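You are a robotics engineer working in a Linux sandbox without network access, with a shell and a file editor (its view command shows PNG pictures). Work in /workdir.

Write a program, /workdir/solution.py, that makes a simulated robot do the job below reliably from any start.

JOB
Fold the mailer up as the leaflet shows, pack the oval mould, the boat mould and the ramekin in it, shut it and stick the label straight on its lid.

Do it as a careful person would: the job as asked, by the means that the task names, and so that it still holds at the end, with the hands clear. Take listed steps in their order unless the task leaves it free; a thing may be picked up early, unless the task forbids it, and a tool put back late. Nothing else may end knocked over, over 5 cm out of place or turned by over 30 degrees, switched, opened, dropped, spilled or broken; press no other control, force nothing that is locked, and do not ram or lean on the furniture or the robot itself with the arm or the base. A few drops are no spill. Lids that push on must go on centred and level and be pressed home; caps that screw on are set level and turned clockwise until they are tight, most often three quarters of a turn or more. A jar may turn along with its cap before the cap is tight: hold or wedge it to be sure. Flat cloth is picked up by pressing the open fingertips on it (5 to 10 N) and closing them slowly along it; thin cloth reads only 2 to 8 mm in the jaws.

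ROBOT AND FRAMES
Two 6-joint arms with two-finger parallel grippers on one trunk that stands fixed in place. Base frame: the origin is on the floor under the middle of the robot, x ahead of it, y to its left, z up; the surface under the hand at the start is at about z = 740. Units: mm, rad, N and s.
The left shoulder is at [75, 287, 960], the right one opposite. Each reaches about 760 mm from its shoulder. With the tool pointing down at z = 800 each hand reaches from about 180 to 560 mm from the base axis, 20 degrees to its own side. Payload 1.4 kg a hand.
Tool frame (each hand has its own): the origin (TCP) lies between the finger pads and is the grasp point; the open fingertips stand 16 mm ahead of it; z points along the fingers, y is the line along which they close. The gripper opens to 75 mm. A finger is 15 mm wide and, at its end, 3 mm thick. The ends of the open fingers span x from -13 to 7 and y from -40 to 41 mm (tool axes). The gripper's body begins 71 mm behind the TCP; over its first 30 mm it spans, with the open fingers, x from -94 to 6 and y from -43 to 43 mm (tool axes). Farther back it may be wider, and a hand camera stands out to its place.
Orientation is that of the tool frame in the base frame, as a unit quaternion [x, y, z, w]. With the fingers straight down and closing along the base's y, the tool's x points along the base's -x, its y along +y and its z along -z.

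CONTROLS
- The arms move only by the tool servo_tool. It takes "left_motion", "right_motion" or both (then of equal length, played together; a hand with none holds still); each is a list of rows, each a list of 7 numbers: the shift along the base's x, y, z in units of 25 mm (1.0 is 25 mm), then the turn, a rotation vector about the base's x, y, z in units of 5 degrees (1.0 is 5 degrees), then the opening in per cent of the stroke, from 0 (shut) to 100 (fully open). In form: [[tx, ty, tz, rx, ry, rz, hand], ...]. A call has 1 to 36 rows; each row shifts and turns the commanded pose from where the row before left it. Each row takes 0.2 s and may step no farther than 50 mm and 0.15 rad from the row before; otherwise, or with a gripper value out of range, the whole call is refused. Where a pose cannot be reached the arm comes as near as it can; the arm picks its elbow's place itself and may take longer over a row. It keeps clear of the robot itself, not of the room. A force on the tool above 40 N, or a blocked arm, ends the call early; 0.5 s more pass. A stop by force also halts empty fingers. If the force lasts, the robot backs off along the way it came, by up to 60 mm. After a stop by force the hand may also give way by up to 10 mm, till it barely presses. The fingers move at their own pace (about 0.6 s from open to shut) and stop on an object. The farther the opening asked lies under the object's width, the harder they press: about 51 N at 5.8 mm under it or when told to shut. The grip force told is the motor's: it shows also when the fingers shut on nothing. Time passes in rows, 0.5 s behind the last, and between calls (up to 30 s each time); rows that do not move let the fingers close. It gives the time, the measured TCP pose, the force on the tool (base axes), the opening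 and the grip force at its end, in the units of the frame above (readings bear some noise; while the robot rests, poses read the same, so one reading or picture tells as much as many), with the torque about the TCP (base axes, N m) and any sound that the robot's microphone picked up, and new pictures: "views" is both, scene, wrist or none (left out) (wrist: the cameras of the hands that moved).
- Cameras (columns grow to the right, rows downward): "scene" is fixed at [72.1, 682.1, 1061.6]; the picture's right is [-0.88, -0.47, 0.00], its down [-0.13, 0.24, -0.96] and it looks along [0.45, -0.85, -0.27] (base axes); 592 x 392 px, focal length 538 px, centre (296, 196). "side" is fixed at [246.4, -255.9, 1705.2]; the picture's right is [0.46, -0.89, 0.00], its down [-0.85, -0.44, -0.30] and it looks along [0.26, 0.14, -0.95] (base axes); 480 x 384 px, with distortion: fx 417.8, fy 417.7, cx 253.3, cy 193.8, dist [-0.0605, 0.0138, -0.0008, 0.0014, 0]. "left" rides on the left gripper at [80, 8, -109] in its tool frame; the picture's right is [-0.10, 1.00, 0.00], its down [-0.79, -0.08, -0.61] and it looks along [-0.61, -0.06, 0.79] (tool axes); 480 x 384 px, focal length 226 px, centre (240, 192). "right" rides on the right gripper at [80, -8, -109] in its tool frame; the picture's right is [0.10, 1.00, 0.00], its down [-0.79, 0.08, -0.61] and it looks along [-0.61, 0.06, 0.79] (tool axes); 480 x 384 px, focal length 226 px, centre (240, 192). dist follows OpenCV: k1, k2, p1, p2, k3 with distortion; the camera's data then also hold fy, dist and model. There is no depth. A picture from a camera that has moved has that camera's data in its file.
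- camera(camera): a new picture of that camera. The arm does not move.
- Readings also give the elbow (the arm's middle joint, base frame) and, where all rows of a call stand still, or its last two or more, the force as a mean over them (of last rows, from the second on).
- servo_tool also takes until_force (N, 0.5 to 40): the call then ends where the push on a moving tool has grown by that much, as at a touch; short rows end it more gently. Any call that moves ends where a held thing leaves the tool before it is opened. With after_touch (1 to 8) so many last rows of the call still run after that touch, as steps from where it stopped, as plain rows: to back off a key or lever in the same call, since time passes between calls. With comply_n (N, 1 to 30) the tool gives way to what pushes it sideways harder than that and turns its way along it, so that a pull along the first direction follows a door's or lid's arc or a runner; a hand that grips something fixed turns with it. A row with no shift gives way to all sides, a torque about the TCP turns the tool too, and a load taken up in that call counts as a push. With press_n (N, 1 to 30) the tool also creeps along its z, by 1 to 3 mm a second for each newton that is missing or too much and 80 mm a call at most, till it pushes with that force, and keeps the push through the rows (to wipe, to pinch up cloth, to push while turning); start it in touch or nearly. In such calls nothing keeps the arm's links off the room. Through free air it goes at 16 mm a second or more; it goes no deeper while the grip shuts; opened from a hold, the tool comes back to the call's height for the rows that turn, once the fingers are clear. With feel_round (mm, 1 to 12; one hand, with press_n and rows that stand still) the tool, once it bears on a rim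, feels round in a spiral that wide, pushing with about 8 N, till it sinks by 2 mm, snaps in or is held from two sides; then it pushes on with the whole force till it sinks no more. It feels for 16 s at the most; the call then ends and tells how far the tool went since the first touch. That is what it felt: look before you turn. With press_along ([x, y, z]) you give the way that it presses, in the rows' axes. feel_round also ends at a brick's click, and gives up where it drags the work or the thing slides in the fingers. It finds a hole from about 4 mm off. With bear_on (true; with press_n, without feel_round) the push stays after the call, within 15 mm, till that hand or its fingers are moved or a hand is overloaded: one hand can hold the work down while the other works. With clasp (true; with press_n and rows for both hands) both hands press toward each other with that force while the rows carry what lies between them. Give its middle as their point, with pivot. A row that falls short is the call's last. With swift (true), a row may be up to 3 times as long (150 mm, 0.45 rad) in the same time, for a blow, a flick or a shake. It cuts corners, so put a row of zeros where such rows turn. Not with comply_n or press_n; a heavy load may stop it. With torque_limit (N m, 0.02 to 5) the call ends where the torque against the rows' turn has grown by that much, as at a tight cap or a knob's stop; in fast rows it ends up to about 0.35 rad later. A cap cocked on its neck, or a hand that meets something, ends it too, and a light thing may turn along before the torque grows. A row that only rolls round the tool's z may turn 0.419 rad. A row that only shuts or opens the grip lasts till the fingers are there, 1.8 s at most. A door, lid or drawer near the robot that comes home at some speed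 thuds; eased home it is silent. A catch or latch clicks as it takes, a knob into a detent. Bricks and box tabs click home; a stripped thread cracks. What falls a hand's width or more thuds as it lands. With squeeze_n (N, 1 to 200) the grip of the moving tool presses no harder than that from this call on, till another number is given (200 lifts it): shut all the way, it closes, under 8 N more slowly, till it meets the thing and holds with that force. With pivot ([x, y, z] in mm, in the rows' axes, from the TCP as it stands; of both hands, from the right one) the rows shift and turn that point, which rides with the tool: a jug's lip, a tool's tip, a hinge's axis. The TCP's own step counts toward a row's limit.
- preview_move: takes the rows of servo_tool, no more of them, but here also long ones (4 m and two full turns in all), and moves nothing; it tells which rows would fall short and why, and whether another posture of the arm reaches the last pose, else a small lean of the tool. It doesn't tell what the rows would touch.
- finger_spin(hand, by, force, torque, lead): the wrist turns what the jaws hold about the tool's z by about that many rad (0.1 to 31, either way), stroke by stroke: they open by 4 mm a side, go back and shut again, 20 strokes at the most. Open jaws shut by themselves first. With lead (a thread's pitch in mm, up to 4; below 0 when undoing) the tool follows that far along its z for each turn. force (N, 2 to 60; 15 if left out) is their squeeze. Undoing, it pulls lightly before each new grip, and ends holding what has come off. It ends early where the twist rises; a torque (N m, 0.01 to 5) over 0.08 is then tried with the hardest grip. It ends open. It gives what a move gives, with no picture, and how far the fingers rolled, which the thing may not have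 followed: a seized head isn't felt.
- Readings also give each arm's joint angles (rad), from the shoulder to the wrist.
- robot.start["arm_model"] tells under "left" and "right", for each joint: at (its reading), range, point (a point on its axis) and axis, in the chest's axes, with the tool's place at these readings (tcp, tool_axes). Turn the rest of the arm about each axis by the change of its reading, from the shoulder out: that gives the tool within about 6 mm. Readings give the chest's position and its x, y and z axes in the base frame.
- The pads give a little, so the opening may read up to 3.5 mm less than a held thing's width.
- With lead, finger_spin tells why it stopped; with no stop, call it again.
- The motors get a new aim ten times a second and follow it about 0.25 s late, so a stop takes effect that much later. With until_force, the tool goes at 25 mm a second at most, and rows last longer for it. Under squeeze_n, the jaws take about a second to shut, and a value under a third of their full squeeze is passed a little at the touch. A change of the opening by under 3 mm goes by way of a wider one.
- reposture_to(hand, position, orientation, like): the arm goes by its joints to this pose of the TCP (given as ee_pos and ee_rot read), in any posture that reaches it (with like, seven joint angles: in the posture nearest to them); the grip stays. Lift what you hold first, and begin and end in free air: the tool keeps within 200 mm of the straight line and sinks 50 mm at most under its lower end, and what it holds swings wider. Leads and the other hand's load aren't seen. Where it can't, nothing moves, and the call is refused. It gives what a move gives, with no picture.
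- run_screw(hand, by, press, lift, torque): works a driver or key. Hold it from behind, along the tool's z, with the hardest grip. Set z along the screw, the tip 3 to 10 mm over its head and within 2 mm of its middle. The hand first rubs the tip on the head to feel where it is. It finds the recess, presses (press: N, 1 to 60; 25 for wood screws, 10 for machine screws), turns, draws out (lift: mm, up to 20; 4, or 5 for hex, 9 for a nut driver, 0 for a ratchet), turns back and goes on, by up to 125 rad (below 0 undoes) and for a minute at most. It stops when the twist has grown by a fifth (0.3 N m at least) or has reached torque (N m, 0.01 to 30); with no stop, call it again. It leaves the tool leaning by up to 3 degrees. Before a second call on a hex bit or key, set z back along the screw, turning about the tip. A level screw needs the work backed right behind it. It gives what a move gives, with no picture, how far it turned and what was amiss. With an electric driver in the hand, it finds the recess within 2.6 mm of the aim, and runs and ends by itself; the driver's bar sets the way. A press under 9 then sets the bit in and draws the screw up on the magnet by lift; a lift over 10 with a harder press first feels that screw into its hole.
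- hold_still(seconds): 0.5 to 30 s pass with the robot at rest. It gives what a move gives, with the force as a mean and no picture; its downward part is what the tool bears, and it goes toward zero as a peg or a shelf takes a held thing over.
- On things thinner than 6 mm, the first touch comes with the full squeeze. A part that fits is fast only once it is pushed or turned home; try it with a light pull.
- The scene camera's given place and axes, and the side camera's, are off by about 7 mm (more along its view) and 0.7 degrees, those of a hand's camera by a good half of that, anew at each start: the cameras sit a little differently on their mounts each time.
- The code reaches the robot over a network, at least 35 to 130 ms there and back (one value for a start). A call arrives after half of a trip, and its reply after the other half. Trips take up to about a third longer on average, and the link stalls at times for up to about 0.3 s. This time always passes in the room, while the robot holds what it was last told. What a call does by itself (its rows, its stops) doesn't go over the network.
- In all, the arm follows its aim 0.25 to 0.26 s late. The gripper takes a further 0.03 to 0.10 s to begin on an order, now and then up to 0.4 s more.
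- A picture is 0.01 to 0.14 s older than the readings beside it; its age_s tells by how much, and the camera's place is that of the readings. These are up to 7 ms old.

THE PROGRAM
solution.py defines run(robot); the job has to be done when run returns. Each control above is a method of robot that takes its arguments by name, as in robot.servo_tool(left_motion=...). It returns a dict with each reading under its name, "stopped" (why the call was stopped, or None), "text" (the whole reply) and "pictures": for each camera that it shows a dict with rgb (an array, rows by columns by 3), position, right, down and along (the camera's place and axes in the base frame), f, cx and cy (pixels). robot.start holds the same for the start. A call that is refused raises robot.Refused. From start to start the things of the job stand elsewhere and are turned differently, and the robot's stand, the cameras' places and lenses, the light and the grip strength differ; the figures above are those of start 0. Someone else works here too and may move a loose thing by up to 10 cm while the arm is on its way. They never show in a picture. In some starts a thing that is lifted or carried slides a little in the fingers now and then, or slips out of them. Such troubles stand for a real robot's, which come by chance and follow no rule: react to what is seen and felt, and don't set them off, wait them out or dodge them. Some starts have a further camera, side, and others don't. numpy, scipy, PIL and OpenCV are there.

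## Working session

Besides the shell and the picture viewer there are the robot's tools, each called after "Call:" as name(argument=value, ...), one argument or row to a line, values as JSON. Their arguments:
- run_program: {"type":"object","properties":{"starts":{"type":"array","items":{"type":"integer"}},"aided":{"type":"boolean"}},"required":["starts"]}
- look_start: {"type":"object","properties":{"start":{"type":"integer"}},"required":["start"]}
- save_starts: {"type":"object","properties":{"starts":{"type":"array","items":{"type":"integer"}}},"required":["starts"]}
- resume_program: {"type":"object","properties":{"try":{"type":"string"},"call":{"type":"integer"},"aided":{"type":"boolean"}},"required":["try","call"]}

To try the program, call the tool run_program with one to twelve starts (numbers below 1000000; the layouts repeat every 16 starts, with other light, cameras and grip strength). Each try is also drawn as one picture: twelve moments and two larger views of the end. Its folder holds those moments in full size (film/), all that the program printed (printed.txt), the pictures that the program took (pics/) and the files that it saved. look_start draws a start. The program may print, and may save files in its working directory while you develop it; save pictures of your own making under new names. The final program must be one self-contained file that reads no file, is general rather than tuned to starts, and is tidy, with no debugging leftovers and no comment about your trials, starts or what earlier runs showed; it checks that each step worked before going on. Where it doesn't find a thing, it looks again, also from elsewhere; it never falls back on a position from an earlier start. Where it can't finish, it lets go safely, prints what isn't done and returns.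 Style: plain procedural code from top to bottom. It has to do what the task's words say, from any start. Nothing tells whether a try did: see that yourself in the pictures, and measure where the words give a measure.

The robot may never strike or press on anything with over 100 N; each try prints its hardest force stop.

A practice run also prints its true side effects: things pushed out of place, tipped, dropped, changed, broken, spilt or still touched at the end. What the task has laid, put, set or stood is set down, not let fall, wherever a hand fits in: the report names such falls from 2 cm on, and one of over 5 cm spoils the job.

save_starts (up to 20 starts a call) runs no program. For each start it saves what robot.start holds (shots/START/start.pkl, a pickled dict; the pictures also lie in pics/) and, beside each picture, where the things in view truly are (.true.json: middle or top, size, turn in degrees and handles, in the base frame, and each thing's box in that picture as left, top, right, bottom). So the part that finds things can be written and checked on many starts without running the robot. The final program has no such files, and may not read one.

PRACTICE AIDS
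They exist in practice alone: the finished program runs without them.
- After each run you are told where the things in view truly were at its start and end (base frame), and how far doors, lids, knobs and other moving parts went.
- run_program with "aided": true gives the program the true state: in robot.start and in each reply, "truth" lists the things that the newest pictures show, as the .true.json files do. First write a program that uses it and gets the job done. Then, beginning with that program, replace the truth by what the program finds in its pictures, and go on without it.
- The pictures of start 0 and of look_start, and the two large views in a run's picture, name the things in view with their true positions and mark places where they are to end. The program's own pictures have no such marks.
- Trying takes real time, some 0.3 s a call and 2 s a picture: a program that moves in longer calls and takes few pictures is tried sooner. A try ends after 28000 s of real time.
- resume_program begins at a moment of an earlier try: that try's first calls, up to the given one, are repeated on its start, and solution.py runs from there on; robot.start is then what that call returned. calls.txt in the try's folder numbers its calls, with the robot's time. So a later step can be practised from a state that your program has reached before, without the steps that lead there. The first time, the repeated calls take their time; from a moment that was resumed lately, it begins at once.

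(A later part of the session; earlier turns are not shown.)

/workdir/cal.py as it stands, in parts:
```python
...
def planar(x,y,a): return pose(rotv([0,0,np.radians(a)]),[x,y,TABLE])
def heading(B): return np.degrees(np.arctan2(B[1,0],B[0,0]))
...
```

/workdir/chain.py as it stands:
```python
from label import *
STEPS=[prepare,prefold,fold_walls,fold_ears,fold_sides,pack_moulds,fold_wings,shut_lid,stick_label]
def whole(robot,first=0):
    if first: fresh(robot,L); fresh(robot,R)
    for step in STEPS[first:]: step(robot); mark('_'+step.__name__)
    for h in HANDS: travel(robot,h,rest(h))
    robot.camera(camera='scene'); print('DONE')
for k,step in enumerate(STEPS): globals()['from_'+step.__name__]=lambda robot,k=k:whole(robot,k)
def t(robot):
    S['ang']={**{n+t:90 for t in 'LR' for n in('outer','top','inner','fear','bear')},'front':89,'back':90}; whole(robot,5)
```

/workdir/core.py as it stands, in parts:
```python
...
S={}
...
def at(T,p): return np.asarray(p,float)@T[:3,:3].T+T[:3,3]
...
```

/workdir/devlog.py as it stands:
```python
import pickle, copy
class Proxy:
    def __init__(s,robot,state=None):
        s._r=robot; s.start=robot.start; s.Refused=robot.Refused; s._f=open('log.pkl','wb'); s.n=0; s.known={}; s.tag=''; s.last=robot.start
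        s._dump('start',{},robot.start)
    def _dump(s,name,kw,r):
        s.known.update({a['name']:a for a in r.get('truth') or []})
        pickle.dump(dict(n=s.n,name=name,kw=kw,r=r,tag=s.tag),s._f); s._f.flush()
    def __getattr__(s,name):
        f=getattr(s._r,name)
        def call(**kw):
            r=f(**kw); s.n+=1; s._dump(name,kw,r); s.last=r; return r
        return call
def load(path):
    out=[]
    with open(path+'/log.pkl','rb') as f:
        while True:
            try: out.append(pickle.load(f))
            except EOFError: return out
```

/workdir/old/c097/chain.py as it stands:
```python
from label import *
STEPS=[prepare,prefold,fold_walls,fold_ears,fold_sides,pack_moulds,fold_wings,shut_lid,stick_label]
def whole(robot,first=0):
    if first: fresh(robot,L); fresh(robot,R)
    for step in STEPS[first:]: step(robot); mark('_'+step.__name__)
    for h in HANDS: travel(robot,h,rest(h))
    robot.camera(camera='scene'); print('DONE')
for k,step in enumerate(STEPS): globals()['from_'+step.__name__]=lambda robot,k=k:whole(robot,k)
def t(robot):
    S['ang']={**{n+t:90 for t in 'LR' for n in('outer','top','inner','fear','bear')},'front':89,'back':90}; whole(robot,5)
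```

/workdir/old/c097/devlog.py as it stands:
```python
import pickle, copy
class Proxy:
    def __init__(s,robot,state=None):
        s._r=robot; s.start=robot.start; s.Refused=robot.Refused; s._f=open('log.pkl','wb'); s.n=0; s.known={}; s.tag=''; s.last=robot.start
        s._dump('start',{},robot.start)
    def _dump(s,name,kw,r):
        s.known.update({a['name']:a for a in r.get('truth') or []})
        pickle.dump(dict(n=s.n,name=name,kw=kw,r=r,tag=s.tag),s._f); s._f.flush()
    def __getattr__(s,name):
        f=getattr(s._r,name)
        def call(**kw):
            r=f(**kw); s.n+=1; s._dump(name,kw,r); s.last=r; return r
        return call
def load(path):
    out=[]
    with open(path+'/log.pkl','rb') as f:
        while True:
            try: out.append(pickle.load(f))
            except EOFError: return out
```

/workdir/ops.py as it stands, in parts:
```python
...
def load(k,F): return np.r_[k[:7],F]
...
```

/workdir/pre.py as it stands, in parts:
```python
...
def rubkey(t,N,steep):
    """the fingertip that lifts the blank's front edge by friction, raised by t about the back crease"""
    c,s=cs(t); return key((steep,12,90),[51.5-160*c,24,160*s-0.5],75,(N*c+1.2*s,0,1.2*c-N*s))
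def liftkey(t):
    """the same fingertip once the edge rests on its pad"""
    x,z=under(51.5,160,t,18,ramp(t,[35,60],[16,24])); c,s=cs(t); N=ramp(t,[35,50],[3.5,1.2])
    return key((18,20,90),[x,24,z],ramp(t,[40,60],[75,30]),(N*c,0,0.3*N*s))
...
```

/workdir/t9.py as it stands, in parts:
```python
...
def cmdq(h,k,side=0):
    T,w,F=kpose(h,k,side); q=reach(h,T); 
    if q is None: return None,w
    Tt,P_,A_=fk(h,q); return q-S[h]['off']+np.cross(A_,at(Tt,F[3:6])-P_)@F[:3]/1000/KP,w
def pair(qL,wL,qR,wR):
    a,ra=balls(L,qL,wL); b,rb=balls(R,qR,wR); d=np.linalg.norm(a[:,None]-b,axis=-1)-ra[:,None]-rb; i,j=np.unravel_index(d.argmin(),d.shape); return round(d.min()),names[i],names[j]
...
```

View /workdir/pics/o.png

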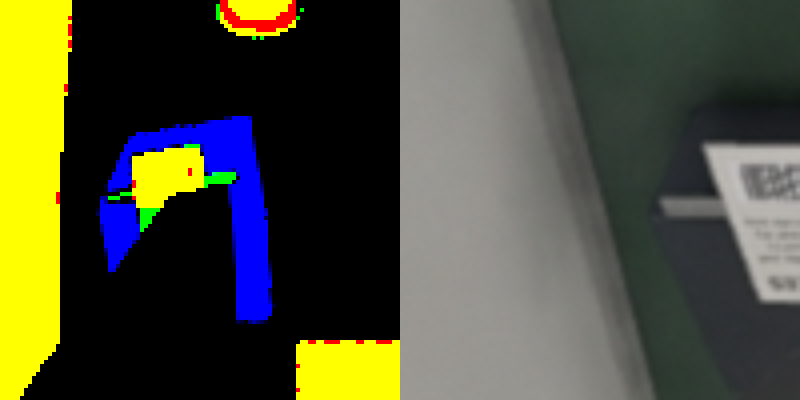

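```bash
cd /workdir; cat > t16.py <<'E'
from t9 import *
np.set_printoptions(precision=1,suppress=True,linewidth=200)
for run in('098_start18','098_start20','098_start22','098_start23','098_start25','098_start31'):
    S.update(pickle.load(open(f'runs/{run}/mark_straight.pkl','rb'))[1]); B=S['box']; print(run,B[:2,3],S['table'][:2,3])
    for x in (B[0,3],330,345,360,375,390):
        S['box']=planar(x,B[1,3],heading(B)); steep=np.clip((x-318)/1.8,4,18); qR,wR=cmdq(R,load(PIN,(0,0,-21)))
        print('  ',round(x),*[pair(*cmdq(L,rubkey(t,5,steep),-1),qR,wR) for t in(0,25)],*[pair(*cmdq(L,liftkey(t),-1),qR,wR) for t in(35,62)])
E
python3 t16.py; grep NOTE runs/098_start20/out.txt | cut -c1-110 | head -16
```

```text
098_start18 [359.7   3.5] [ 256.6 -430.9]
   360 (91, 'f8', 'fa2') (69, 'f8', 'fa2') (76, 'f8', 'fa2') (76, 'f8', 'fa2')
   330 (84, 'tipA', 'body8') (65, 'f8', 'fa2') (79, 'f8', 'fa2') (76, 'f8', 'fa2')
   345 (95, 'f8', 'fa1') (68, 'f8', 'fa2') (77, 'f8', 'fa2') (76, 'f8', 'fa2')
   360 (91, 'f8', 'fa2') (69, 'f8', 'fa2') (76, 'f8', 'fa2') (76, 'f8', 'fa2')
   375 (83, 'f8', 'fa2') (67, 'f8', 'fa2') (76, 'f8', 'fa2') (78, 'f8', 'fa2')
   390 (75, 'f8', 'fa2') (66, 'f8', 'fa2') (79, 'f8', 'fa2') (82, 'f8', 'fa2')
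098_start20 [388.7  -0.9] [ 294.1 -491.5]
   389 (69, 'f8', 'fa2') (47, 'f8', 'fa2') (55, 'f8', 'fa2') (60, 'f8', 'fa2')
   330 (68, 'f8', 'w4b') (51, 'f8', 'fa1') (65, 'f8', 'fa2') (62, 'f8', 'fa2')
   345 (81, 'tipA', 'body4') (58, 'f8', 'fa2') (61, 'f8', 'fa2') (60, 'f8', 'fa2')
   360 (84, 'f8', 'fa1') (55, 'f8', 'fa2') (58, 'f8', 'fa2') (59, 'f8', 'fa2')
   375 (79, 'f8', 'fa1') (50, 'f8', 'fa2') (56, 'f8', 'fa2') (59, 'f8', 'fa2')
   390 (68, 'f8', 'fa2') (46, 'f8', 'fa2') (55, 'f8', 'fa2') (61, 'f8', 'fa2')
098_start22 [371.5 -16.2] [ 240.9 -537.2]
   372 (86, 'f8', 'fa1') (61, 'f8', 'fa2') (68, 'f8', 'fa2') (68, 'f8', 'fa2')
   330 (75, 'f8', 'w4b') (59, 'f8', 'fa1') (74, 'f8', 'fa2') (69, 'f8', 'fa2')
   345 (91, 'f8', 'fa1') (67, 'f8', 'fa2') (71, 'f8', 'fa2') (68, 'f8', 'fa2')
   360 (90, 'f8', 'fa1') (64, 'f8', 'fa2') (69, 'f8', 'fa2') (68, 'f8', 'fa2')
   375 (85, 'f8', 'fa1') (60, 'f8', 'fa2') (67, 'f8', 'fa2') (69, 'f8', 'fa2')
   390 (76, 'f8', 'fa2') (58, 'f8', 'fa2') (68, 'f8', 'fa2') (71, 'f8', 'fa2')
098_start23 [390.1  37. ] [ 314.2 -482.3]
   390 (81, 'f8', 'fa2') (77, 'f8', 'fa2') (90, 'f8', 'fa2') (95, 'f8', 'fa2')
   330 (93, 'f8', 'w4b') (73, 'f8', 'fa1') (89, 'f8', 'fa2') (87, 'f8', 'fa2')
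   345 (99, 'f8', 'fa1') (79, 'f8', 'fa2') (87, 'f8', 'fa2') (87, 'f8', 'fa2')
   360 (98, 'f8', 'fa2') (78, 'f8', 'fa2') (86, 'f8', 'fa2') (87, 'f8', 'fa2')
   375 (90, 'f8', 'fa2') (76, 'f8', 'fa2') (86, 'f8', 'fa2') (89, 'f8', 'fa2')
   390 (81, 'f8', 'fa2') (77, 'f8', 'fa2') (90, 'f8', 'fa2') (95, 'f8', 'fa2')
098_start25 [387.4 -13. ] [ 289.4 -580.3]
   387 (56, 'f8', 'fa2') (41, 'f8', 'fa2') (52, 'f8', 'fa2') (58, 'f8', 'fa2')
   330 (75, 'f8', 'w4b') (48, 'f8', 'fa2') (56, 'f8', 'fa2') (53, 'f8', 'fa2')
   345 (83, 'f8', 'fa1') (48, 'f8', 'fa2') (53, 'f8', 'fa2') (52, 'f8', 'fa2')
   360 (76, 'f8', 'fa2') (46, 'f8', 'fa2') (51, 'f8', 'fa2') (52, 'f8', 'fa2')
   375 (65, 'f8', 'fa2') (42, 'f8', 'fa2') (50, 'f8', 'fa2') (54, 'f8', 'fa2')
   390 (54, 'f8', 'fa2') (41, 'f8', 'fa2') (53, 'f8', 'fa2') (59, 'f8', 'fa2')
098_start31 [310.6  35.4] [ 197.2 -483.9]
   311 (87, 'f8', 'w4b') (64, 'f8', 'fa1') (84, 'f8', 'fa2') (80, 'f8', 'fa2')
   330 (84, 'f8', 'fa1') (65, 'f8', 'fa2') (81, 'f8', 'fa2') (80, 'f8', 'fa2')
   345 (90, 'f8', 'fa2') (69, 'f8', 'fa2') (81, 'f8', 'fa2') (81, 'f8', 'fa2')
   360 (84, 'f8', 'fa2') (71, 'f8', 'fa2') (81, 'f8', 'fa2') (84, 'f8', 'fa2')
   375 (75, 'f8', 'fa2') (72, 'f8', 'fa2') (85, 'f8', 'fa2') (89, 'f8', 'fa2')
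131 NOTE left row 2 (row 2: the arm would meet the other arm; short by 24.0 mm and 0.035 rad)
132 NOTE left row 1 (row 1: the arm would meet the other arm; short by 29.0 mm and 0.035 rad)
133 NOTE left row 1 (row 1: the arm would meet the other arm; short by 44.0 mm and 0.017 rad)
134 NOTE left row 1 (row 1: the arm would meet the other arm; short by 38.0 mm and 0.017 rad)
135 NOTE left row 1 (row 1: the arm would meet the other arm; short by 39.0 mm and 0.017 rad)
136 NOTE left row 1 (row 1: the arm would meet the other arm; short by 43.0 mm and 0.017 rad)
137 NOTE left row 1 (row 1: the arm would meet the other arm; short by 29.0 mm and 0.035 rad)
146 NOTE left row 2 (row 2: the arm would meet the other arm; short by 21.0 mm and 0.035 rad)
147 NOTE left row 1 (row 1: the arm would meet the other arm; short by 26.0 mm and 0.035 rad)
148 NOTE left row 1 (row 1: the arm would meet the other arm; short by 47.0 mm and 0.0 rad)
149 NOTE left row 1 (row 1: the arm would meet the other arm; short by 38.0 mm and 0.07 rad)
150 NOTE left row 1 (row 1: the arm would meet the other arm; short by 42.0 mm and 0.105 rad)
151 NOTE left row 1 (row 1: the arm would meet the other arm; short by 48.0 mm and 0.087 rad)
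152 NOTE left row 1 (row 1: the arm would meet the other arm; short by 35.0 mm and 0.052 rad)
153 NOTE left row 1 (row 1: the arm would meet the other arm; short by 34.0 mm and 0.07 rad)Traceback (most recent call last):
  File "/workdir/t16.py", line 7, in <module>
    print('  ',round(x),*[pair(*cmdq(L,rubkey(t,5,steep),-1),qR,wR) for t in(0,25)],*[pair(*cmdq(L,liftkey(t),-1),qR,wR) for t in(35,62)])
                          ~~~~^^^^^^^^^^^^^^^^^^^^^^^^^^^^^^^^^^^^^
  File "/workdir/t9.py", line 10, in pair
    a,ra=balls(L,qL,wL); b,rb=balls(R,qR,wR); d=np.linalg.norm(a[:,None]-b,axis=-1)-ra[:,None]-rb; i,j=np.unravel_index(d.argmin(),d.shape); return round(d.min()),names[i],names[j]
                              ~~~~~^^^^^^^^^
  File "/workdir/room.py", line 6, in balls
    T,P,A=fk(h,q); both=lambda p:[[x,s*y,z,r] for x,y,z,r in p for s in(1,-1)]
          ~~^^^^^
  File "/workdir/kin.py", line 22, in fk
    r=rotv(A[j]*(q[j]-Q0[j])); t=t+R@(P[j]-r@P[j]); R=R@r
                 ~^^^
TypeError: 'NoneType' object is not subscriptable
```

```bash
cd /workdir; cat > t16.py <<'E'
from t9 import *
import devlog
np.set_printoptions(precision=1,suppress=True,linewidth=200)
def segs(h,q):
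    T,P_,A_=fk(h,q); return dict(upper=(P_[1],P_[2]),fore=(P_[2],P_[3]),wrist=(P_[3],P_[4]),hand=(P_[4],at(T,[-44,0,-60])),fing=(at(T,[-44,0,-60]),T[:3,3]),cam=(at(T,[0,0,-118]),at(T,[88,0,-118])))
def dist(a,b):
    t=np.linspace(0,1,25)[:,None]; return np.linalg.norm((a[0]+(a[1]-a[0])*t)[:,None]-(b[0]+(b[1]-b[0])*t),axis=-1).min()
for run in('098_start18','098_start20','098_start22','098_start25'):
    S.update(pickle.load(open(f'runs/{run}/mark_straight.pkl','rb'))[1]); B=S['box']; steep=np.clip((B[0,3]-318)/1.8,4,18); qR,wR=cmdq(R,load(PIN,(0,0,-21))); print(run,np.degrees(qR),np.degrees(S[R]['off']),np.degrees(S[L]['off']))
    for t in(0,4,16,25):
        qL,_=cmdq(L,rubkey(t,5,steep),-1); a,b=segs(L,qL),segs(R,qR)
        print('  ',t,*[f'{m}/{n}={d:.0f}' for d,m,n in sorted((dist(a[m],b[n]),m,n) for m in a for n in b)[:7]])
L_=devlog.load('runs/098_start20')
for e in L_[126:136]: print(e['n'],len(e['kw'].get('left_motion',[])),len(e['kw'].get('right_motion',[])),np.degrees(six(e['r'],L)),np.degrees(six(e['r'],R)),e['r']['right_ee_pos'],e['r']['right_ft_force'])
E
python3 t16.py; awk '$1>=155 && $1<=198' runs/098_start20/out.txt | grep -v swing | cut -c1-150
```

```text
098_start18 [ 21.8  73.1  69.6  35.   53.6 -25.2] [ 2.8 -0.5  0.8 -0.6  0.6 -0.1] [-1.1 -0.4  1.6  3.9  1.8 -2.6]
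   0 fing/fing=183 fing/hand=187 fing/cam=189 fing/fore=206 hand/fore=206 fing/wrist=218 hand/cam=222
   4 fing/fing=189 fing/hand=192 fing/cam=192 fing/fore=201 hand/fore=201 fing/wrist=218 wrist/fore=227
   16 fing/fore=188 hand/fore=188 fing/cam=201 fing/hand=203 fing/fing=204 fing/wrist=215 hand/upper=218
   25 fing/fore=179 hand/fore=179 fing/cam=207 fing/hand=208 hand/upper=208 fing/wrist=210 fing/upper=211
098_start20 [ 25.5  83.4  48.2  47.8  55.5 -30.6] [-2.3 -0.4  0.9  0.2 -1.8  0.1] [ 1.  -1.6  2.1 -4.  -0.4  3. ]
   0 fing/fing=168 fing/hand=169 fing/cam=180 hand/fore=182 fing/fore=182 wrist/fore=192 fing/wrist=203
   4 fing/fing=174 fing/hand=174 hand/fore=178 fing/fore=178 fing/cam=183 wrist/fore=191 hand/upper=201
   16 fing/fore=166 hand/fore=166 fing/hand=186 fing/fing=188 wrist/fore=190 fing/cam=192 hand/upper=194
   25 fing/fore=158 hand/fore=158 hand/upper=191 wrist/fore=191 fing/hand=192 fing/wrist=196 wrist/upper=197
098_start22 [ 23.1  76.3  61.9  40.5  54.  -27.7] [-0.8 -0.4  1.   0.9 -0.4 -3.9] [ 2.2 -0.3  0.7 -1.4  2.2 -2.2]
   0 fing/fing=173 fing/hand=178 fing/cam=187 hand/fore=198 fing/fore=198 wrist/fore=207 hand/cam=208
   4 fing/fing=179 fing/hand=182 fing/cam=189 hand/fore=193 fing/fore=193 wrist/fore=206 hand/cam=213
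   16 fing/fore=180 hand/fore=180 fing/hand=193 fing/fing=193 fing/cam=197 wrist/fore=201 hand/upper=207
   25 fing/fore=171 hand/fore=171 fing/hand=198 wrist/fore=199 hand/upper=201 fing/fing=201 fing/cam=202
098_start25 [ 23.4  85.1  45.   50.3  55.  -38.7] [-1.  -1.4  2.3  0.7 -1.7  4.3] [ 0.3 -1.   1.7  0.4  0.5  1.1]
   0 hand/fore=171 fing/fore=171 fing/fing=176 fing/hand=177 fing/cam=184 wrist/fore=186 hand/upper=190
   4 fing/fore=166 hand/fore=166 fing/hand=181 fing/fing=182 wrist/fore=186 hand/upper=186 fing/cam=187
   16 fing/fore=154 hand/fore=154 hand/upper=178 fing/upper=184 wrist/fore=185 wrist/upper=188 fing/hand=191
   25 fing/fore=146 hand/fore=146 hand/upper=173 fing/upper=176 wrist/fore=186 wrist/upper=189 fing/wrist=196
126 1 0 [ 55.2  30.8 118.6  13.9  99.3 -37.9] [ 26.1  85.1  26.   59.8  40.4 -31.6] [484.7, 32.0, 747.9] [2.4, 0.5, 22.5]
127 1 0 [ 55.2  31.  118.7  13.9  99.3 -37.9] [ 26.1  85.1  26.   59.8  40.4 -31.6] [484.7, 32.0, 747.9] [3.7, 0.0, 22.2]
128 1 0 [ 55.3  31.1 119.1  13.9  99.3 -37.9] [ 26.1  85.1  26.   59.8  40.4 -31.6] [484.8, 32.0, 747.9] [2.5, 0.3, 21.7]
129 5 0 [ 55.3  33.8 120.2  12.7  99.4 -37.9] [ 26.1  85.1  26.1  59.8  40.4 -31.6] [484.8, 32.0, 747.9] [3.3, 0.2, 22.2]
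130 7 0 [ 53.5  34.  118.4  12.3  99.9 -39. ] [ 26.   85.1  26.1  59.8  40.4 -31.6] [484.9, 32.0, 747.9] [2.0, 0.1, 21.6]
131 15 0 [ 53.6  33.9 118.3  12.4  99.8 -39. ] [ 26.   85.1  26.1  59.8  40.4 -31.6] [484.9, 32.0, 747.9] [3.4, 1.1, 21.3]
132 14 0 [ 53.6  33.9 118.2  12.5  99.8 -39. ] [ 26.   85.1  26.1  59.8  40.4 -31.6] [484.9, 32.0, 748.0] [2.5, 1.2, 22.0]
133 11 0 [ 53.6  33.9 118.   12.8  99.8 -39. ] [ 26.   85.1  26.1  59.8  40.4 -31.6] [484.9, 32.0, 748.0] [3.8, 0.6, 21.7]
134 6 0 [ 53.5  33.9 118.   12.9  99.8 -39. ] [ 26.   85.1  26.1  59.8  40.4 -31.6] [485.0, 32.1, 748.0] [2.9, 0.0, 22.2]
135 14 0 [ 53.5  33.9 118.   13.   99.8 -39. ] [ 26.   85.1  26.1  59.7  40.4 -31.6] [485.0, 32.1, 748.0] [2.6, 0.2, 21.6]
161 blank [43.9 -4.7] 2.8
171 drag [-4.4 -0.1 -0. ] [ 3.9 -0.  -0. ] [-2.9  0.4  0. ] [-3.   0.3  0. ]
172 drag [-4.2  0.3 -0. ] [ 3.9 -0.  -0. ] [-3.3  0.4  0. ] [-2.7  0.3  0. ]
173 drag [-2.9 -0.1 -0. ] [ 3.9 -0.  -0. ] [-3.6  0.4  0. ] [-2.4  0.3  0. ]
174 drag [-1.8  0.2 -0. ] [ 3.9 -0.  -0. ] [-3.8  0.4  0. ] [-2.1  0.3  0. ]
179 blank [-1.3 -0.9] -0.6
179 MARK straight
187 up [-89.7  27.4  64.3] front=5.9 back=22.6 lid=0.5 back=23 front=6 @[390.0, 7.0, 762.0] 1 t23
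193 touch [-99.2  24.2   1. ] front=1.2 back=5.3 lid=0.5 back=5 front=1 @[386.0, 7.0, 746.0] 1 t5
194 on [-63.5  23.   82.7] front=5.3 back=37.0 lid=0.6 back=37 front=5 @[397.0, 7.0, 773.0] 1 t37
195 pinch [ -5.5  24.4 126.8] 2.8 front=8.7 back=63.1 lid=0.6 back=63 front=9 @[415.0, 7.0, 788.0] 1 t63
197 down [-55.   19.5  41.4] front=65.4 back~59.1 lid~0.6 front=65 @[397.0, 3.0, 745.0] 1 t3
198 MARK pre
198 MARK _prefold
```

```bash
cd /workdir && wc -l kin.py core.py vis.py cal.py find.py room.py ops.py seen.py steps.py lid.py pack.py begin.py pre.py label.py chain.py dev.py && cat core.py ops.py
```

```text
   38 kin.py
  136 core.py
  100 vis.py
  160 cal.py
   95 find.py
   58 room.py
   69 ops.py
   59 seen.py
  166 steps.py
   98 lid.py
  102 pack.py
   57 begin.py
   35 pre.py
   50 label.py
   10 chain.py
   38 dev.py
 1271 total
import numpy as np
from kin import *
HANDS=('left','right')
OTHER={'left':'right','right':'left'}
KP=np.array([80,80,80,10,10,10.])
BAND=np.radians([[-0.55,-1.7,-1.5,-1.0,-0.75,-0.85],[0.55,1.6,0.9,1.1,0.65,0.8]])
PLAY=np.radians([0.11,0.1,0.05,0.05,0.07,0.03])
FLEX=np.radians([0,0.13,0.1,0.6,0.7,0.2])
LAG=np.array([0,0,0,0.8,0.8,0.8])
TIP=np.array([1,0,16.])
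TABLE=740.
S={}
def mark(name): pass
def sag(h,q):
    T,P,A=fk(h,q)
    c=np.array([(P[1]+P[2])/2,(P[2]+P[3])/2,(P[3]+P[4])/2,P[5],T[:3,3]+T[:3,:3]@[-35,0,-90]]); m=np.array([1.2,0.9,0.45,0.35,0.7])*9.81e-3
    tau=[0]+[A[j]@np.cross(m[j-1:]@(c[j-1:]-P[j]),[0,0,-1]) for j in range(1,6)]
    return FLEX*(tau-np.array([0,7,6,0.3,0,0]))
def begin(r):
    for h in HANDS:
        q=six(r,h)
        S[h]=dict(q=q,Tc=readpose(r,h),band=BAND.copy(),way=np.zeros(6),off=np.zeros(6),grip=r[h+'_width'],F=np.zeros(3))
        S[h]['aim']=true_pose(h)
    S['r']=r
def joints(h):
    s=S[h]; return s['q']+s['off']+sag(h,s['q'])
def true_pose(h): return fk(h,joints(h))[0]
def at(T,p): return np.asarray(p,float)@T[:3,:3].T+T[:3,3]
def tip(h,pt=TIP): return at(true_pose(h),pt)
def tool(az,tilt,roll,p,pt=TIP):
    R=rotv([0,0,np.radians(az)])@rotv([0,np.radians(180-tilt),0])@rotv([0,0,np.radians(roll)])
    return pose(R,np.array(p,float)-R@pt)
def shifted(T,d): return pose(T[:3,:3],T[:3,3]+d)
def raised(T,z): return shifted(T,[0,0,z])
def turned(a): return pose(rotv([0,0,np.radians(a)]),[0,0,0])
def line(T0,T1,step=25,rstep=0.1,pt=TIP):
    a,b=at(T0,pt),at(T1,pt); rv=logr(T1[:3,:3]@T0[:3,:3].T)
    n=int(max(1,np.ceil(np.linalg.norm(b-a)/step),np.ceil(np.linalg.norm(rv)/rstep)))
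    out=[]
    for t in np.arange(1,n+1)/n:
        R=rotv(rv*t)@T0[:3,:3]; out.append(pose(R,a+(b-a)*t-R@pt))
    return out
def commands(h,track):
    s=S[h]; q=(s['qd'] if np.any(s['F'][:3]) and 'qd' in s else s['q']).copy(); way=s['way'].copy(); seed=joints(h); out=[]; driven=np.zeros(6,bool); first=q; worst=0
    for T,g,F in track:
        seed,err=ik(h,T,seed)
        worst=max(worst,err)
        qd=seed-s['off']; qd=qd-sag(h,qd); d=qd-q; go=np.abs(d)>np.radians([0.06,0.06,0.08,0.12,0.15,0.3])
        way=np.where(go,np.sign(d),way); q=np.where(go,qd,q); driven|=go
        load=np.zeros(6)
        if np.any(F[:3]):
            Tt,P,A=fk(h,seed); load=(np.cross(A,at(Tt,F[3:6] if len(F)>3 else TIP)-P)@F[:3]+(A@F[6:] if len(F)>6 else 0))/1000/KP
        lead=np.where(way>0,s['band'][1],np.where(way<0,s['band'][0],0))
        out.append((q+lead+load,g,way,q))
    if worst>3: print('UNREACH',h,round(worst),T[:3,3].round())
    if worst>40: raise RuntimeError('out of reach')
    qs=np.array([first]+[o[3] for o in out]); haste=np.r_[LAG*(qs[2:]-qs[:-2])/2,np.zeros((1,6))]
    over=np.max([np.maximum(o[0]-HI,LO-o[0]) for o in out],0)
    if over.max()>0.02: print('CLIP',h,np.degrees(np.maximum(over,0)).round())
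    return [(np.clip(o[0]+d,LO,HI),*o[1:]) for o,d in zip(out,haste)],driven
def take(r):
    S['r']=r; S.setdefault('heard',[]).extend(w for w in('click','thud') if w in r['text'])
    for h in HANDS: S[h]['q']=six(r,h)-PLAY*S[h]['way']
def rows_for(plan,n):
    """rows of servo_tool that lead through the planned joint commands, and the plan's index for each row"""
    last={h:S[h]['Tc'] for h in plan}; rows={h:[] for h in plan}; index=[]
    for k in range(n):
        Ts={h:fk(h,plan[h][k][0])[0] for h in plan}
        ds={h:np.r_[Ts[h][:3,3]-last[h][:3,3],logr(Ts[h][:3,:3]@last[h][:3,:3].T)] for h in plan}
        m=int(max(max(np.linalg.norm(d[:3])/49,np.linalg.norm(d[3:])/0.148) for d in ds.values()))+1
        for h,d in ds.items():
            rows[h]+=[[*map(float,d[:3]/m/25),*map(float,np.degrees(d[3:])/m/5),float(np.clip(plan[h][k][1]/0.75,0,100))]]*m
        last=Ts; index+=[k]*m
    return rows,index
def advance(h,rows,short=0):
    """follow the robot's commanded pose through rows, the last of which fell short by so much"""
    for k,row in enumerate(np.array(rows)):
        if k==len(rows)-1: row=row*max(0,1-short/max(25*np.linalg.norm(row[:3]),0.1))
        T=S[h]['Tc']; S[h]['Tc']=pose(rotv(np.radians(5*row[3:6]))@T[:3,:3],T[:3,3]+25*row[:3])
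    if short: S[h]['unsure']=True
def number_after(text,word): return float(text.split(word)[1].split()[0])
def play(robot,tracks,views='none',learn=True,again=3,**opts):
    """move the hands together along tracks of (pose, opening, load), and go on after harmless stops"""
    n=max(len(t) for t in tracks.values()); tracks={h:t+t[-1:]*(n-len(t)) for h,t in tracks.items()}; plan={}; driven={}
    for h,t in tracks.items(): plan[h],driven[h]=commands(h,[(T,t[k-1][1] if 0<k<n-1 else w,F) for k,(T,w,F) in enumerate(t)])
    rows,index=rows_for(plan,n)
    for a in range(0,len(index),36):
        r=robot.servo_tool(views=views if a+36>=len(index) else 'none',**{h+'_motion':rows[h][a:a+36] for h in plan},**opts)
        short={h:text for h in plan for name,text in r.items() if name.startswith(h+' hand out of reach')}; why=r['stopped'] or next(iter(short.values()),'')
        end=min(a+(int(number_after(why,'row ')) if 'row ' in why else 36),len(index)); k=index[end-1]
        for h in plan:
            advance(h,rows[h][a:end],number_after(short[h],'short by ') if h in short else 0)
            S[h].update(way=plan[h][k][2],qd=plan[h][k][3],aim=tracks[h][k][0],grip=tracks[h][k][1],F=tracks[h][k][2])
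        take(r)
        if r['stopped']:
            print('STOP',why[:90]); bearing={h:[(S[h]['aim'],S[h]['grip'],S[h]['F'])] for h in HANDS if h not in plan and np.any(S[h]['F'][:3])}
            for h in HANDS:
                S[h].update(Tc=readpose(r,h),unsure=False)
                if h not in bearing: S[h].update(way=np.zeros(6),aim=true_pose(h),F=np.zeros(3))
            harmless='left the tool' in why and not any(S[h].get('load') for h in plan)
            if again and harmless: return play(robot,{**bearing,**{h:t[k:]+t[-1:] for h,t in tracks.items()}},views,False,again-1,**opts)
            if again and bearing: play(robot,bearing,again=0)
            return r
        if short:
            print('NOTE',*short,why)
            return play(robot,{h:t[k+1+3*(3-again):]+t[-1:] for h,t in tracks.items()},views,False,again-1,**opts) if again else r
    for h in plan:
        s=S[h]
        if learn and not np.any(s['F'][:3]):
            short=np.clip(s['qd']-s['q'],-0.01,0.01)
            for j in np.flatnonzero(driven[h]): s['band'][int(s['way'][j]>0),j]+=0.6*short[j]
    return r
def fresh(robot,h):
    """have the robot take a known commanded pose again; the hand must be in free air"""
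    r=robot.hold_still(seconds=0.5); p=np.array(r[h+'_ee_pos'])+[0,0,15]
    take(robot.reposture_to(hand=h,position=list(p),orientation=list(r[h+'_ee_rot']),like=list(r[h+'_joint angles'])))
    S[h].update(Tc=pose(readpose(r,h)[:3,:3],p),aim=true_pose(h),way=np.zeros(6),unsure=False)
def track(h,poses,grip=None,F=(0,0,0),step=25,rstep=0.1,still=1,start=None):
    g=S[h]['grip'] if grip is None else grip; T0=S[h]['aim'] if start is None else start; out=[]
    for T in poses: out+=line(T0,T,step,rstep); T0=T
    return [(T,g,np.array(F,float)) for T in out+[T0]*still]
def miss(h): return tip(h)-at(S[h]['aim'],TIP)
def settle(robot,hands,tol=1.2):
    for i in range(4):
        off=[h for h in hands if np.linalg.norm(miss(h))>tol]
        if not off: break
        play(robot,{h:track(h,[],still=1) for h in off})
def go(robot,h,*poses,views='none',tol=None,learn=True,opts={},**kw):
    r=play(robot,{h:track(h,poses,**kw)},views,learn,**opts)
    if tol is not None: settle(robot,[h],tol)
    return S['r']
def lean(h,back,out,spin,p,pt=TIP):
    """tool pose with its point pt at p; the wrist leans toward the robot and to the hand's own side, and spin turns the camera from the robot to that side"""
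    s=SIDE[h]; k=np.sin(np.radians(spin))**2; turn=lambda *v:rotv(np.radians(v))
    R=turn(0,-back*k,0)@turn(-out*s,0,0)@turn(0,-back*(1-k),0)@turn(0,0,-spin*s)@np.diag([-1.,1,-1])
    return pose(R,np.array(p,float)-R@pt)
from cal import *
from dev import P,mark
import dev
def bv(F): return S['box'][:3,:3]@np.array(F,float)
def where(h,pt=TIP): return at(inv(S['box']),tip(h,pt)).round(1)
def A(*names):
    t={dev.short(a['name']):a['now'] for a in dev.R[0].known.values() if 'now' in a}
    new={dev.short(a['name']) for a in dev.R[0].last.get('truth') or []}
    return ' '.join(f"{n}{'=' if n in new else '~'}{t.get(n,'?')}" for n in names)
def key(att,p,w=0,F=(0,0,0)): return np.r_[att,p,w,F].astype(float)
def mv(k,x=0,y=0,z=0,w=0): return k+np.r_[0,0,0,x,y,z,w,0,0,0]
def free(k): return np.r_[k[:7],0,0,0]
def load(k,F): return np.r_[k[:7],F]
def kpose(h,k,side=0):
    s=SIDE[h]; pt=np.array([1,side*s*k[6]/2,16.])
    return S['box']@lean(h,*k[:3],k[3:6]*[1,s,1],pt),k[6],np.r_[bv(k[7:]*[1,s,1]),pt]
def path(h,keys,side=0,step=8,fast=30,still=1):
    T,w,F=kpose(h,keys[0],side); F0=F if np.any(S[h]['F'][:3]) else np.zeros(3)
    out=[(t,w,F0) for t in line(S[h]['aim'],T,fast,0.13)[:-1]]+[(T,w,F)]
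    for a,b in zip(keys,keys[1:]):
        n=int(max(1,np.ceil(np.linalg.norm((b-a)[3:6])/step),np.ceil(np.abs(b-a)[:3].max()/6),np.ceil(abs(b-a)[6]/12),np.ceil(np.abs(b-a)[7:].max()/6)))
        out+=[kpose(h,a+(b-a)*t,side) for t in np.arange(1,n+1)/n]
    return out+out[-1:]*still
def run_keys(robot,h,*keys,views='none',tol=None,**kw):
    play(robot,{h:path(h,keys,**kw)},views)
    if tol: settle(robot,[h],tol)
def cs(a): return np.cos(np.radians(a)),np.sin(np.radians(a))
def press(robot,h,att,p,F=18,w=0,z=3):
    run_keys(robot,h,key(att,[*p,z+45],w),key(att,[*p,z+10],w),step=20,tol=2.5)
    run_keys(robot,h,key(att,[*p,z+10],w),key(att,[*p,z],w),key(att,[*p,z],w,(0,0,-F)),step=5,still=2)
def at_box(h,side=0): return where(h,np.array([1,side*SIDE[h]*S['r'][h+'_width']/2,16.]))*[1,SIDE[h],1]
L,R='left','right'
def true_box():
    a=[a for a in dev.R[0].known.values() if a['name']=='mailer'][0]
    return planar(a['centre'][0],a['centre'][1],a['yaw']+90)
def angles():
    m={'front wall':'front','back wall':'back','lid':'lid','tuck flap':'flap'}
    for s,t in(('left','L'),('right','R')):
        m.update({f'{s} outer wall':'outer'+t,f'{s} wall top':'top'+t,f'{s} inner wall':'inner'+t,f'{s} front ear':'fear'+t,f'{s} back ear':'bear'+t,f'{s} lid wing':'wing'+t})
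    return {m[a['name'][7:]]:a['now'] for a in dev.R[0].known.values() if 'now' in a and a['name'][7:] in m}
def sync():
    if 'G' not in S: S['G']=S['box']@inv(true_box())
    S['box']=S['G']@true_box(); S['ang']={'lid':4,**S.get('ang',{}),**angles()}
def both(robot,views='none',**ks): return play(robot,ks,views)
def yielding(h,p,n):
    T,P_,A_=fk(h,joints(h)); return ((np.cross(A_,p-P_)@n)**2/KP).sum()/1000
def push(robot,h,keys,N,side=0,most=14,slack=4,grow=0,log=None,step=6):
    """follow keys whose last three entries give the way of the load, and adapt the push to how far the tip lags"""
    for a,b in zip(keys,keys[1:]):
        N+=grow
        for _ in range(3):
            k=lambda k:np.r_[k[:7],k[7:]*N]
            play(robot,{h:path(h,[k(a),k(b)],side,step)[1:]}); a=b
            T,_,F=kpose(h,b,side); p=tip(h,F[3:]); lag=(at(T,F[3:])-p)@F[:3]
            if log: P(log,b[3:6],at_box(h,side),'N',round(N,1),'lag',round(lag,1))
            N=np.clip(N+0.9*lag/yielding(h,p,F[:3]),0.1,most)
            if lag<slack or N==most: break
    return N
def spot(name,x,y,off,**ang):
    """a point beside a panel, given as on the flat blank, and the panel's inward normal"""
    T=frames(ang)[IDX[name]]; return at(T,[x,y,THICK/2+off]),T[:3,2]
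def ramp(t,ts,vs): return np.interp(t,ts,vs)
def trace(robot,h,tr,n=2,names=(),side=0):
    for i in range(0,len(tr),n):
        play(robot,{h:tr[i:i+n]}); T,_,F=tr[i:i+n][-1]
        P(' tr',(at(inv(S['box'])@T,F[3:] if len(F)>3 else TIP)*[1,SIDE[h],1]),at_box(h,side),A(*names))
def jaw(robot,h,w,**opts):
    r=robot.servo_tool(**{h+'_motion':[[0,0,0,0,0,0,float(w/0.75)]]},**opts); S[h]['grip']=w; take(r)
    return r[h+'_width'],r[h+'_grip_force']
```

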